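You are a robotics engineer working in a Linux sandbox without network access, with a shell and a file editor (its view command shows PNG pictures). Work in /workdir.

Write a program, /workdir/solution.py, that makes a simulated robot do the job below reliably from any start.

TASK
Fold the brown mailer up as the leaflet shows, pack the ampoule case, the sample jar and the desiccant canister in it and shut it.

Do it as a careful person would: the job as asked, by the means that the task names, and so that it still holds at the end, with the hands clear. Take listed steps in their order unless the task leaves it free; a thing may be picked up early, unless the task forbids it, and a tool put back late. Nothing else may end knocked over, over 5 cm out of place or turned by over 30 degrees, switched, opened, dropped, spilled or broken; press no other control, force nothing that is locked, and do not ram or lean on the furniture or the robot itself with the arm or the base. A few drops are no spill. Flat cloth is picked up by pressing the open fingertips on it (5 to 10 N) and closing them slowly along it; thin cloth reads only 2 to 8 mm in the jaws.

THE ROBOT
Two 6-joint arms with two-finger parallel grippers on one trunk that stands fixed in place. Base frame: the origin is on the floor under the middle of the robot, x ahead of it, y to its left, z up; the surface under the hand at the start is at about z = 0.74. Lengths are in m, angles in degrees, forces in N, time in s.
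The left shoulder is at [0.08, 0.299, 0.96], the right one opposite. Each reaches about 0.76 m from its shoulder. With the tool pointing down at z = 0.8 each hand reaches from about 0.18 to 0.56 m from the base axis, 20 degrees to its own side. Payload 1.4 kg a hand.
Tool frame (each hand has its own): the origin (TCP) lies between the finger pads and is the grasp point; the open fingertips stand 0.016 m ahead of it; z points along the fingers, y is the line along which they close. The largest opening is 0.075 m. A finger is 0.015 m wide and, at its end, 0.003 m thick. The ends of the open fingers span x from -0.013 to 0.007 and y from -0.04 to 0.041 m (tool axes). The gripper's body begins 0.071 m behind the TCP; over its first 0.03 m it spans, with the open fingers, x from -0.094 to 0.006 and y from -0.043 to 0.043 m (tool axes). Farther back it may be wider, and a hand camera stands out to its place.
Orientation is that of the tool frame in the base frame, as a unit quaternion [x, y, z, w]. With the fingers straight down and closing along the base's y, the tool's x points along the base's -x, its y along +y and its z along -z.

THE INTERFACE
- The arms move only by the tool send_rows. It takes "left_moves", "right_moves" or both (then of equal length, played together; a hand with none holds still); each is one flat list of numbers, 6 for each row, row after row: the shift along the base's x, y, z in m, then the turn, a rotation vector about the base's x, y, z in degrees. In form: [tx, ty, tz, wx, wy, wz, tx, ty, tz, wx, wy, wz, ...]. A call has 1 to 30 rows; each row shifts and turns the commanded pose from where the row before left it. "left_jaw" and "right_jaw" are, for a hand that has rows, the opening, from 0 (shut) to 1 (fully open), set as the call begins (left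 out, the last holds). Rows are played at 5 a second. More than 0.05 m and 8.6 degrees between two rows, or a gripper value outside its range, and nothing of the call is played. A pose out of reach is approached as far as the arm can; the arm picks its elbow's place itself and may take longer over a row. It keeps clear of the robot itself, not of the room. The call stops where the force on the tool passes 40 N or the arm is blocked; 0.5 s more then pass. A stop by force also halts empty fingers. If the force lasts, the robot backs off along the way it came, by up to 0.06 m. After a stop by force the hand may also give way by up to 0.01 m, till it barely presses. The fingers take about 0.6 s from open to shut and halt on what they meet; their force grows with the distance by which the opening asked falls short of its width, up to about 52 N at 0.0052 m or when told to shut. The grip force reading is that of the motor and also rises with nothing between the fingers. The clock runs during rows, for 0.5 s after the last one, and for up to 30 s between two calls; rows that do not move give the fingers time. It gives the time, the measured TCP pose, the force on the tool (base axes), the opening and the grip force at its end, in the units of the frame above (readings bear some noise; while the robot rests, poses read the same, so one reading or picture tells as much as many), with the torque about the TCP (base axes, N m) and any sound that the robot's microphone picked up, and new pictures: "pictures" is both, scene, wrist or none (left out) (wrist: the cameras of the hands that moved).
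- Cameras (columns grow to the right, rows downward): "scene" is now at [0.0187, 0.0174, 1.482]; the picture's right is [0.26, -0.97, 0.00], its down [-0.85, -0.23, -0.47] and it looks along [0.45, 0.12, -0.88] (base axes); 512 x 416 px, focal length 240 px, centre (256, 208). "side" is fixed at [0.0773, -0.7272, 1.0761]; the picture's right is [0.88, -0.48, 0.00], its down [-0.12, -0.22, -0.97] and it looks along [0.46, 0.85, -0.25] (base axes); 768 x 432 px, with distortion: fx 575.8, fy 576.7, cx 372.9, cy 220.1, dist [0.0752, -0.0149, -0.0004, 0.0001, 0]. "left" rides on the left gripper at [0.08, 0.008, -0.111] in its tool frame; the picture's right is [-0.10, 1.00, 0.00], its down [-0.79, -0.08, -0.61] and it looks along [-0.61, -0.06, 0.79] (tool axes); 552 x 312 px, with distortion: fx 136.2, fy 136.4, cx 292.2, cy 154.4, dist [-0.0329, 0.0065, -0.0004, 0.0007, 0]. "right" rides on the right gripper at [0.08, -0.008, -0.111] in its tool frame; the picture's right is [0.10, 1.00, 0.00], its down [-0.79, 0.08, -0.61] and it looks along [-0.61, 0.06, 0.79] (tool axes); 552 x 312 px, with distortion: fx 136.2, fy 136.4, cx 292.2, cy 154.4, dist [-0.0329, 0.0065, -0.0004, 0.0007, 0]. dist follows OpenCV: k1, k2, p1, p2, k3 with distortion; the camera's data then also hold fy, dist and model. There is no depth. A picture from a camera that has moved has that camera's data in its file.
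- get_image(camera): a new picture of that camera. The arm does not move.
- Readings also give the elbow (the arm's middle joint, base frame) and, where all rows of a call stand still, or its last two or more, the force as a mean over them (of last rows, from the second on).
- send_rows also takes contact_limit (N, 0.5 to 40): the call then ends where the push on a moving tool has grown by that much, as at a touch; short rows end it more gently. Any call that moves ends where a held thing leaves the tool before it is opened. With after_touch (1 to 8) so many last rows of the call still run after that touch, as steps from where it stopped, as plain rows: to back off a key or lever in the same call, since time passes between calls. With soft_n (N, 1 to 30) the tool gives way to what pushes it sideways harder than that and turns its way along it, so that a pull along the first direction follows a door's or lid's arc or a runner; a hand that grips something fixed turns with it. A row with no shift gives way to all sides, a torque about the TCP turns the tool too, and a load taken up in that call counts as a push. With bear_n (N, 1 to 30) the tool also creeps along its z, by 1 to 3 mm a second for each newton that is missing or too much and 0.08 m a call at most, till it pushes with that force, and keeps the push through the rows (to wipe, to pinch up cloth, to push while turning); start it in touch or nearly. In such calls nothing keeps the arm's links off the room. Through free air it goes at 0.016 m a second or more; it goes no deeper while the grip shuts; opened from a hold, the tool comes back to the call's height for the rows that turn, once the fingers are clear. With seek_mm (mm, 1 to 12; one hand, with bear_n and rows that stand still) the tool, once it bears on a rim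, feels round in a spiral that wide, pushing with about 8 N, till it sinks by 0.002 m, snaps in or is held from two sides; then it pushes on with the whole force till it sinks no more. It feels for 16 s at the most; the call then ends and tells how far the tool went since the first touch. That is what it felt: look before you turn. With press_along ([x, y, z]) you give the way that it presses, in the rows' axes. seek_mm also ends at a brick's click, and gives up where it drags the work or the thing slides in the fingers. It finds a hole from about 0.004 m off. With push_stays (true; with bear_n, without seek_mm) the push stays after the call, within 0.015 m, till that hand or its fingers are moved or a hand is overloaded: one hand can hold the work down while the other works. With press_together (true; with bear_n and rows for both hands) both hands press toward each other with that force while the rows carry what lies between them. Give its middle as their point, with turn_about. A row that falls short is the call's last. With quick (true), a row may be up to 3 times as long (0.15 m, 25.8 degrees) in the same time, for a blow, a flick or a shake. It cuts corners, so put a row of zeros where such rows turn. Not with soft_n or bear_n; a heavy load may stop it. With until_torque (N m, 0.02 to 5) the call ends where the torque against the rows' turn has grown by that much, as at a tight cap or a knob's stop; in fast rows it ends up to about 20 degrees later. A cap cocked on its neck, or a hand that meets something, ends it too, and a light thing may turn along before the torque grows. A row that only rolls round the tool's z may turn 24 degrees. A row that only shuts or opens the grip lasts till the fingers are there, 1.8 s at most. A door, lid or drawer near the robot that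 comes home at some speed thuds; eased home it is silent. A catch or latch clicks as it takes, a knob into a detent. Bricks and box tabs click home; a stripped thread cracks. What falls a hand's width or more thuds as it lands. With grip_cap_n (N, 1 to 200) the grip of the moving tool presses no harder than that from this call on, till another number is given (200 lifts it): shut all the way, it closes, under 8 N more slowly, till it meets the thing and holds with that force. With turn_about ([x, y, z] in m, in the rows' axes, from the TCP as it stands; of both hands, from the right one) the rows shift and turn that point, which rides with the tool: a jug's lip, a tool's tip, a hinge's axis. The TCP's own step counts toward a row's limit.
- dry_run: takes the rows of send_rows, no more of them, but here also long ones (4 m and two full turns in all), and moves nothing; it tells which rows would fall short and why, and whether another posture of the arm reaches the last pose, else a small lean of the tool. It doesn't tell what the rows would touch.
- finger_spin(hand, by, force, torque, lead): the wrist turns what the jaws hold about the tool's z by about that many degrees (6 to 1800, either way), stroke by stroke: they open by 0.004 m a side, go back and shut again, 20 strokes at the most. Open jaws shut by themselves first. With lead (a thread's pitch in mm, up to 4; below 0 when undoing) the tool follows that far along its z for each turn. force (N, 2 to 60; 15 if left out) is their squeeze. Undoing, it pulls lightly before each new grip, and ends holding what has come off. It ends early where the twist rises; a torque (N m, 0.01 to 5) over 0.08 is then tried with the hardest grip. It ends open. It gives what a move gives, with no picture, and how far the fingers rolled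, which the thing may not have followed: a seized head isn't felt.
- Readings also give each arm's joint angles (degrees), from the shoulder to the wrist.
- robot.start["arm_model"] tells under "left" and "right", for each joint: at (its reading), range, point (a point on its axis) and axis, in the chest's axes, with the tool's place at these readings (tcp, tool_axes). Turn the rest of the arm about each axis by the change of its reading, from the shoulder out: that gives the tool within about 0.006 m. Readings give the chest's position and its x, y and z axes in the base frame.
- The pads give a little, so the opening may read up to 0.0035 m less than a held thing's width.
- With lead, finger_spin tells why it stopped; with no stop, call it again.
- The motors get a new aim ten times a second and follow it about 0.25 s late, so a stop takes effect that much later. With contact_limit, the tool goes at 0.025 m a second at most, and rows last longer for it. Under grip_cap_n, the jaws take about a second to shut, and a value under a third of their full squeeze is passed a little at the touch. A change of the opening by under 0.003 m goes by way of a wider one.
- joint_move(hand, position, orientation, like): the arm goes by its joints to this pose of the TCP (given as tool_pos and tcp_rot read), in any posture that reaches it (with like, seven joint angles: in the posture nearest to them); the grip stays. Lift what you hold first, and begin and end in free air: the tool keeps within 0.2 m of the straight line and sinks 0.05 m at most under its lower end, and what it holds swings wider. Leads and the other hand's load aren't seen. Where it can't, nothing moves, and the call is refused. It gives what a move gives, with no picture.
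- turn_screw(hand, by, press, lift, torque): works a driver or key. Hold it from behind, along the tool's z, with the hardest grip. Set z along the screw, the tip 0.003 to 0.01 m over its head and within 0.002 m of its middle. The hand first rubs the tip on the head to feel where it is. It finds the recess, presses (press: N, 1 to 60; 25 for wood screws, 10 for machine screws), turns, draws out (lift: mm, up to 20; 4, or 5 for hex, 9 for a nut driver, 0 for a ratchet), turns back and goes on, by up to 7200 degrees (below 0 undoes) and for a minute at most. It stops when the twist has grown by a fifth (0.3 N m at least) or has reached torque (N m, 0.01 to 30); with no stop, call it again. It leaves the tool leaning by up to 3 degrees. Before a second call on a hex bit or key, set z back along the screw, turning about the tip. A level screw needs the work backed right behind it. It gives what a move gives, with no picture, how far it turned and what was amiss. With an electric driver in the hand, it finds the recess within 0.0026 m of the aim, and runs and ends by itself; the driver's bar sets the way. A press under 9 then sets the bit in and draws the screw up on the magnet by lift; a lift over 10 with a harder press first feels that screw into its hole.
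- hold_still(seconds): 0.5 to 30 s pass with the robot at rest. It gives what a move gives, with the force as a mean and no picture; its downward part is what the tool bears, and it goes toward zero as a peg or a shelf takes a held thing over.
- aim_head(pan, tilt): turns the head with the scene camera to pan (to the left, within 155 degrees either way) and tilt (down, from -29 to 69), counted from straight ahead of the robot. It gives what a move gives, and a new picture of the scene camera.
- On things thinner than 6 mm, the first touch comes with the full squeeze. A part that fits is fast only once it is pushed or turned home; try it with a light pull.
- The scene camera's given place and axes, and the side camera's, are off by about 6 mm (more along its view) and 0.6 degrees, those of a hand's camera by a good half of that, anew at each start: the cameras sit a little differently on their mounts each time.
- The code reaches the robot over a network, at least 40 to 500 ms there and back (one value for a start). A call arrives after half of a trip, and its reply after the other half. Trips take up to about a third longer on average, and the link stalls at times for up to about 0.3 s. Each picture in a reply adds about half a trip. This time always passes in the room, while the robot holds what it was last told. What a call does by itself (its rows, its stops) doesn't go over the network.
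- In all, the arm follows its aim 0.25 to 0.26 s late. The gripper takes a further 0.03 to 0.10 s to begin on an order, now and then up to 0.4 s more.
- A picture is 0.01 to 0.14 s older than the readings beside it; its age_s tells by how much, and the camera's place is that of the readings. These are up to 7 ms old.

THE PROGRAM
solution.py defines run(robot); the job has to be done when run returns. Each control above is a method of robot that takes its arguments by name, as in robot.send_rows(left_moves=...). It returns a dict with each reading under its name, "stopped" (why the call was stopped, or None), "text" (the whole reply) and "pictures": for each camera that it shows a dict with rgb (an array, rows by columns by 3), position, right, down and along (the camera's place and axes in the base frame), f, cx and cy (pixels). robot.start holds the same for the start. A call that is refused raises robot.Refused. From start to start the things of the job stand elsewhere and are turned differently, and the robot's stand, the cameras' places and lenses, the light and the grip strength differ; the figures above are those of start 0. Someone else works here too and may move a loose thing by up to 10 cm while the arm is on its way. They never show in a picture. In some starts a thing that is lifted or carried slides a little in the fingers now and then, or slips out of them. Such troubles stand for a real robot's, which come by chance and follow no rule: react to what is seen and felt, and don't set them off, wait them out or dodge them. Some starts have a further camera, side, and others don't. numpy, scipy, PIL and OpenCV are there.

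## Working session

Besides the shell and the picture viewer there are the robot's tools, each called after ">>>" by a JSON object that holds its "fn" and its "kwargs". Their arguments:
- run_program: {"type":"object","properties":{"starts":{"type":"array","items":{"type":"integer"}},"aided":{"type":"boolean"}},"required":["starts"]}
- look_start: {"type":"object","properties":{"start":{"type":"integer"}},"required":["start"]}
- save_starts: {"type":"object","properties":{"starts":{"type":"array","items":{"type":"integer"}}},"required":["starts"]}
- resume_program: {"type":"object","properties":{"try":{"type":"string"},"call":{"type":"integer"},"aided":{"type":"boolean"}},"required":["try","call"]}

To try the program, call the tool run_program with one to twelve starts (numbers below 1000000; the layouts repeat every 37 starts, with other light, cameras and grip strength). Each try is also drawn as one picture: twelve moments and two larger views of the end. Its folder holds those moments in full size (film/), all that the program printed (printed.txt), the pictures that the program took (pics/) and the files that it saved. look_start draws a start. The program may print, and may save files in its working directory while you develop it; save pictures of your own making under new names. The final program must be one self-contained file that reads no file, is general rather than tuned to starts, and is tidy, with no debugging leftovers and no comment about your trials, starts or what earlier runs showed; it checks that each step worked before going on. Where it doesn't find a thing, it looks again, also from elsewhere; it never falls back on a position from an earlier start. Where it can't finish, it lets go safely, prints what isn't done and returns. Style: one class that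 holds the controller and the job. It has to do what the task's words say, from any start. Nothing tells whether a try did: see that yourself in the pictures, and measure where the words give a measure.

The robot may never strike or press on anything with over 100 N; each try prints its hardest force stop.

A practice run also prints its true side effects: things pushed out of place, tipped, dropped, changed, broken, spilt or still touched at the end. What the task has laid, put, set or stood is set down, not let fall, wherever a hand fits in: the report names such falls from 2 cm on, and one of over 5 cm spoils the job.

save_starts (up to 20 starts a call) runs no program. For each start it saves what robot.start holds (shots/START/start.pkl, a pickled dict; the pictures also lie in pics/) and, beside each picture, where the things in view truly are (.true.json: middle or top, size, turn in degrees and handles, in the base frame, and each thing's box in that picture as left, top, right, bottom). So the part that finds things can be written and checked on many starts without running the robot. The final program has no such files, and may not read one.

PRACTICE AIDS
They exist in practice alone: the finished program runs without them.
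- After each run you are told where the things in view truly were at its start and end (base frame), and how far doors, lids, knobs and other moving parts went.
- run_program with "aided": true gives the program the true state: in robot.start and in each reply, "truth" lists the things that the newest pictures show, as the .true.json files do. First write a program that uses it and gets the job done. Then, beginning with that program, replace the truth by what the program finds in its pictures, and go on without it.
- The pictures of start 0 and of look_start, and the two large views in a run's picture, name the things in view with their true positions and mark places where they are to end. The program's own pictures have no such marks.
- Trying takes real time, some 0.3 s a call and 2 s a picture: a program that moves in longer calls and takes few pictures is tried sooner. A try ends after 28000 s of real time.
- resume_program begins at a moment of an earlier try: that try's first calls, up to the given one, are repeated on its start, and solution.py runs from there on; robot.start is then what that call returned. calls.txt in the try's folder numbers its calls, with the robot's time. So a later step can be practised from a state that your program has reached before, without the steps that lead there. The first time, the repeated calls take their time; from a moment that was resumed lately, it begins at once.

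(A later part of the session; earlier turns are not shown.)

```bash
cd /workdir; cat runs/071_start0/out.txt | sed 's/cas=.*//; s/jar=.*//; s/can=.*//' | cut -c1-170 | grep -v "fly\|stand_by"
```

```text
290 SEARCH 460,115,-91
290 SEE 447,107,-90 err 5,3,0 s:272/295/353 l:181/199/352 r:150/166/383 1.9s 
-- the wings call 290 t=700 cpu=2
292 crease_wings L -105,106,96 e1,2,-4 F-1,-1,0 g44 R 105,104,102 e-1,0,2 F0,0,0 g44 
293 crease_wings L -100,96,107 e2,0,-2 F0,-1,-2 g2 R 103,97,110 e1,1,1 F0,0,-1 g2 Lwin=22 lid=-48 Rwin=24 M=443,104,-90/0 
294 crease_wings/pinch grip 2.3 2.3 
295 crease_wings L -92,92,114 e4,1,-2 F-1,-1,1 g2 R 78,80,123 e3,-8,5 F2,-2,0 g2 Lwin=51 lid=-46 Rwin=104 M=439,106,-95/0 
296 crease_wings L -73,87,115 e2,-1,-3 F0,0,0 g2 R 99,90,115 e3,-1,0 F-1,0,-1 g2 Lwin=109 lid=-48 Rwin=50 M=439,104,-91/1 
297 crease_wings L -94,89,113 e1,0,-3 F-1,-1,0 g2 R 95,91,117 e1,2,1 F0,0,0 g2 Lwin=55 lid=-49 Rwin=55 M=443,103,-90/0 
298 crease_wings grip 30.1 30.2 lid=-48 M=442,103,-90/0 
299 crease_wings L -118,68,139 e1,2,-4 F-1,-2,1 g30 R 119,66,142 e-1,0,0 F0,0,0 g30 
300 SEE 447,105,-90 err 5,2,0 Lwin=54(55) Rwin=62(55) lid=-47(-48) s:283/305/349 l:112/127/353 r:171/193/388 2.0s 
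-- the wings call 300 t=729 cpu=5
302 pinch_wings L -72,98,105 e4,0,-1 F2,-1,-1 g46 R 72,95,111 e-4,-4,5 F-3,0,0 g46 Lwin=123 lid=-44 Rwin=126 M=444,101,-91/0 
303 pinch_wings L -58,95,104 e9,-4,-1 F1,0,1 g36 R 61,97,111 e-6,-2,6 F-2,0,1 g36 Lwin=143 lid=-47 Rwin=132 M=445,106,-90/0 
304 pinch_wings L -57,97,100 e4,-3,-5 F2,0,1 g24 R 57,98,108 e-3,-2,3 F-2,0,0 g24 Lwin=162 lid=-45 Rwin=146 M=443,109,-91/0 
305 pinch_wings grip 14.7 11.2 Lwin=172 Rwin=172 M=440,108,-89/2 
306 pinch_wings L -75,99,102 e-1,1,-4 F1,1,1 g43 R 75,96,103 e1,-2,-3 F-1,1,0 g43 back=84 Lwin=129 lid=-48 Rwin=109 M=442,109,-90/5 
307 pinch_wings L -136,98,109 e-1,3,0 F0,1,1 g43 R 136,94,109 e0,-1,0 F0,0,1 g43 back=89 Lwin=100 Rwin=99 M=443,109,-91/0 
308 SEE 448,111,-90 err 5,2,1 Lwin=104(100) Rwin=104(99) lid=-48(-48) s:354/376/413 l:148/165/353 r:162/197/392 2.1s 
-- creasing the lid call 308 t=752 cpu=8
310 hold_rim/press L -90,-10,58 e0,0,-6 F-1,-1,-26 
312 lower_lid R 57,166,118 e-1,-3,4 F0,0,0 
314 lower_lid R 62,-72,67 e4,-1,-3 F0,0,-1 Rwin=98 tuck=1 M=442,109,-91/0 
315 lower_lid R 109,0,186 e1,0,2 F-1,1,0 lid=51 
317 SEE 445,112,-90 err 3,3,1 lid=51(51) s:328/356/384 l:78/143/273 r:201/235/339 1.4s 
-- shutting the lid call 317 t=781 cpu=10
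319 fold_tuck R 30,-50,144 e2,-2,1 F-2,3,-2 g50 
320 fold_tuck/pinch grip 2.3 tuck=0
321 fold_tuck R 27,61,163 e-1,-3,2 F-1,2,0 g2 back=83 Lbe=91 lid=-11 tuck=100 M=443,109,-90/1 
322 fold_tuck R 27,8,174 e-1,-4,-1 F-2,3,-1 g2 lid=19 tuck=52 M=443,109,-90/0 
323 fold_tuck grip 50.4 lid=18
324 fold_tuck R 28,-40,192 e0,-2,1 F-1,2,0 g50 
326 SEE 447,111,-90 err 4,2,0 lid=19(18) tuck=54(52) s:377/397/417 l:152/191/325 r:273/287/407 2.0s 
328 tuck_in R 6,14,141 e1,-1,12 F-2,7,-8 g57 lid=49 tuck=85 
329 tuck_in R 12,28,123 e7,23,1 F0,1,-2 g44 lid=54 tuck=52 M=444,108,-90/0 
330 tuck_in grip 28.3 lid=50
331 tuck_in R 14,28,121 e9,28,2 F0,-1,-1 g36 back=84 lid=52
332 tuck_in R 15,8,101 e10,26,12 F-1,0,-2 g36 lid=75
333 tuck_in R 13,6,89 e8,26,13 F-1,0,-2 g36 lid=84
334 tuck_in R 9,-33,69 e4,-10,-9 F0,0,-2 g37 back=89 lid=86 tuck=43
335 tuck_in R 8,-36,70 e3,-10,-4 F1,-1,-7 g36 lid=88 tuck=33
336 tuck_in/release R 49,-23,131 e0,-1,3 F0,0,0 g37 lid=54 tuck=42
337 tuck_in/release L -89,-6,95 e1,3,1 F0,0,-3 Lbe=90
338 SEE 448,110,-90 err 4,2,0 lid=54(54) tuck=44(42) s:324/348/394 l:152/182/308 r:206/221/319 2.2s 
-- shutting the lid call 338 t=833 cpu=15
340 hold_rim/press L -89,-12,59 e1,-2,-5 F-1,-1,-27 
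342 fold_tuck R 28,-56,131 e0,0,2 F-1,1,0 g71 
343 fold_tuck/pinch grip 2.0 back=87 lid=50 tuck=30 M=444,107,-90/0
344 fold_tuck R 26,60,160 e-2,-6,0 F-2,5,-1 g2 lid=-18 tuck=103 M=444,107,-89/0 
345 fold_tuck R 27,13,177 e-1,-1,2 F-1,1,-1 g2 lid=10 tuck=58
346 fold_tuck grip 50.3 tuck=56
347 fold_tuck R 27,-38,194 e-1,-2,2 F-1,2,-1 g50 
349 SEE 447,110,-89 err 3,3,0 lid=12(10) tuck=47(56) s:361/385/419 l:134/179/323 r:278/287/411 1.8s 
351 tuck_in R 15,-4,121 e10,-14,-5 F-3,8,-7 g57 Lbe=91 lid=57 tuck=80
352 tuck_in R 11,18,119 e6,18,0 F0,2,-2 g44 back=83 lid=62 tuck=56 M=448,107,-86/0 
353 tuck_in grip 28.3 lid=56
354 tuck_in R 12,23,118 e7,28,2 F0,0,-1 g36 back=84 lid=58
355 tuck_in R 14,6,97 e9,27,12 F0,-1,-1 g36 lid=78
356 tuck_in R 14,2,88 e9,25,17 F-2,1,-3 g36 lid=84
357 tuck_in R 7,-35,68 e2,-8,-7 F1,-1,-2 g36 back=87 lid=88 tuck=46
358 tuck_in R 6,-36,70 e1,-8,-2 F0,-1,-8 g36 lid=90 tuck=28
359 tuck_in/release R 52,-27,127 e3,-1,1 F0,0,0 g36 lid=56 tuck=45
360 tuck_in/release L -88,-7,92 e2,1,-2 F-1,0,-1 Lbe=90 M=448,106,-86/0 
361 SEE 453,109,-87 err 5,3,-1 lid=55(56) tuck=48(45) s:350/366/395 l:176/192/297 r:198/215/316 1.8s 
-- shutting the lid call 361 t=892 cpu=20
363 hold_rim/press L -91,-11,60 e-1,-1,-4 F0,-1,-28 
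365 fold_tuck R 28,-54,132 e0,-1,2 F-1,2,0 g75 
366 fold_tuck/pinch grip 2.1 back=83 lid=53 tuck=31
367 fold_tuck R 26,66,158 e-2,-4,-2 F-2,4,-1 g2 lid=-18 tuck=104 M=449,106,-86/0 
368 fold_tuck R 26,16,178 e-2,-3,2 F-2,3,-2 g2 lid=11 tuck=59
369 fold_tuck grip 49.7 
370 fold_tuck R 27,-31,193 e-1,1,-1 F0,0,0 g50 
372 SEE 449,107,-86 err 0,1,0 lid=13(11) tuck=48(59) s:365/398/427 l:137/169/332 r:255/295/417 1.9s 
374 tuck_in R 25,29,111 e20,13,-17 F-1,0,1 g56 back=84 lid=20 Rbe=90 tuck=62
375 tuck_in R 25,32,114 e20,28,-8 F-1,-1,0 g44 Lbe=91 lid=16 tuck=63 M=448,105,-87/0 
376 tuck_in grip 43.4 tuck=64
377 tuck_in R 25,31,113 e20,24,-7 F-2,0,0 g52 Lrim=82 lid=15 tuck=66
378 tuck_in R 26,14,98 e21,25,5 F-3,1,-2 g52 lid=35
379 tuck_in R 25,14,93 e20,27,14 F-4,1,-4 g52 lid=37 tuck=72
380 tuck_in R 16,15,102 e11,46,25 F-2,-8,-3 g52 back=91 lid=16 tuck=80 M=446,105,-88/0 
381 tuck_in R 16,20,103 e11,53,29 F-2,-9,-7 g52 lid=9 tuck=89
382 STOP tuck_in/release stopped in row 5 (left hand): the force on the tool passed its limit at 40 N (the readings are from after the stop); the commanded pose is now th
382 tuck_in/release R 45,-23,117 e-4,7,-11 F0,0,0 g51 Lbe=90 lid=-3 tuck=64 M=390,72,-92/0 
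!! Setback with shutting the lid: stopped in row 5 (left hand): the force on the tool passed its limit at 40 N (the readings are from after the stop); the commanded pose 
383 let_go L -116,-47,3 e-2,1,-1 F0,0,1 R 46,-23,117 e0,1,0 F0,0,0 g51 M=391,72,-92/0 
384 let_go grip 0.1 
385 let_go grip 51.1 
386 let_go/release L -116,-49,46 e-2,-1,-2 F0,0,1 R 74,-22,146 e1,1,-7 F0,0,1 g51 tuck=55
389 settle l 0,0,0 r 0,0,0 
392 SEARCH 410,95,90
392 SEE 398,75,89 err 7,4,-179 lid=47(-0) tuck=44(54) s:259/312/336 l:161/211/304 r:133/181/287 4.0s 
-- shutting the lid call 392 t=955 cpu=28
393    left hand out of reach, approached as far as the arm can: row 13 (row 13: the arm would meet the other arm; short by 0.007 m and 3.0 degrees)
394 hold_rim/press L 57,-26,172 e147,-16,109 F0,0,0 
!! Setback with shutting the lid: the left hand fell short of its aim
395 let_go L 57,-26,172 e0,0,0 F0,0,0 R -136,-57,186 e0,0,0 F0,0,0 g51 
396 let_go grip 0.1 
397 let_go grip 50.8 
398 let_go/release L 50,-39,180 e-7,-13,-37 F-3,-2,13 R -136,-63,192 e0,-6,-39 F0,0,0 g51 
ne,go,check,tries)
    ~~~~~~~~~~~~~^^^^^^^^^^^^^^^^^^^^^^^^^^
  File "/workdir/job.py", line 975, in until
    self.let_go()
    ~~~~~~~~~~~^^
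  File "/workdir/job.py", line 942, in let_go
    self.release(low, 45)
    ~~~~~~~~~~~~^^^^^^^^^
  File "/workdir/job.py", line 932, in release
    self.move(paths)
    ~~~~~~~~~^^^^^^^
  File "/workdir/dev.py", line 72, in move
    try: super().move(paths,*a,**o)
         ~~~~~~~~~~~~^^^^^^^^^^^^^^
  File "/workdir/job.py", line 854, in move
    reason = self.send([row for _, row in rows[first:first + 30]], dict(jaws),
                       pictures=pictures if first + 30 >= len(rows) else 'none', **options)
  File "/workdir/dev.py", line 65, in send
    why=super().send(rows,jaws,**o)
  File "/workdir/job.py", line 845, in send
    raise RuntimeError(f'the {hand} hand fell short of its aim')
RuntimeError: the right hand fell short of its aim

END call 398 t=968 cpu=28 
```

```bash
cd /workdir; ls; wc -l p*.py
```

```text
__pycache__
box.py
cal.pkl
col.py
core.py
dev.py
e1.py
e2.py
e3.py
e4.py
e5.py
e6.py
ears.py
ed.py
exp.py
expA.py
fit0.py
geo.py
id1.py
id2.py
id3.py
job.py
kin.py
lab.py
lg.sh
mk.sh
mock.py
mont.py
mont2.py
old
out.txt
p0.py
p1.py
p2.py
p3.py
p4.py
p5.py
p6.py
pics
plot.py
runs
s1.pkl
s2.pkl
s3.pkl
s4.pkl
shots
solution.py
st
start0
steps.py
t1.py
t10.py
t11.py
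t12.py
t13.py
t14.py
t15.py
t16.py
t17.py
t18.py
t19.py
t2.py
t20.py
t21.py
t22.py
t23.py
t24.py
t25.py
t26.py
t27.py
t28.py
t29.py
t3.py
t4.py
t5.py
t6.py
t7.py
t8.py
t9.py
tr.py
v
  306 p0.py
  284 p1.py
  110 p2.py
   79 p3.py
  240 p4.py
  260 p5.py
  516 p6.py
   16 plot.py
 1811 total
```

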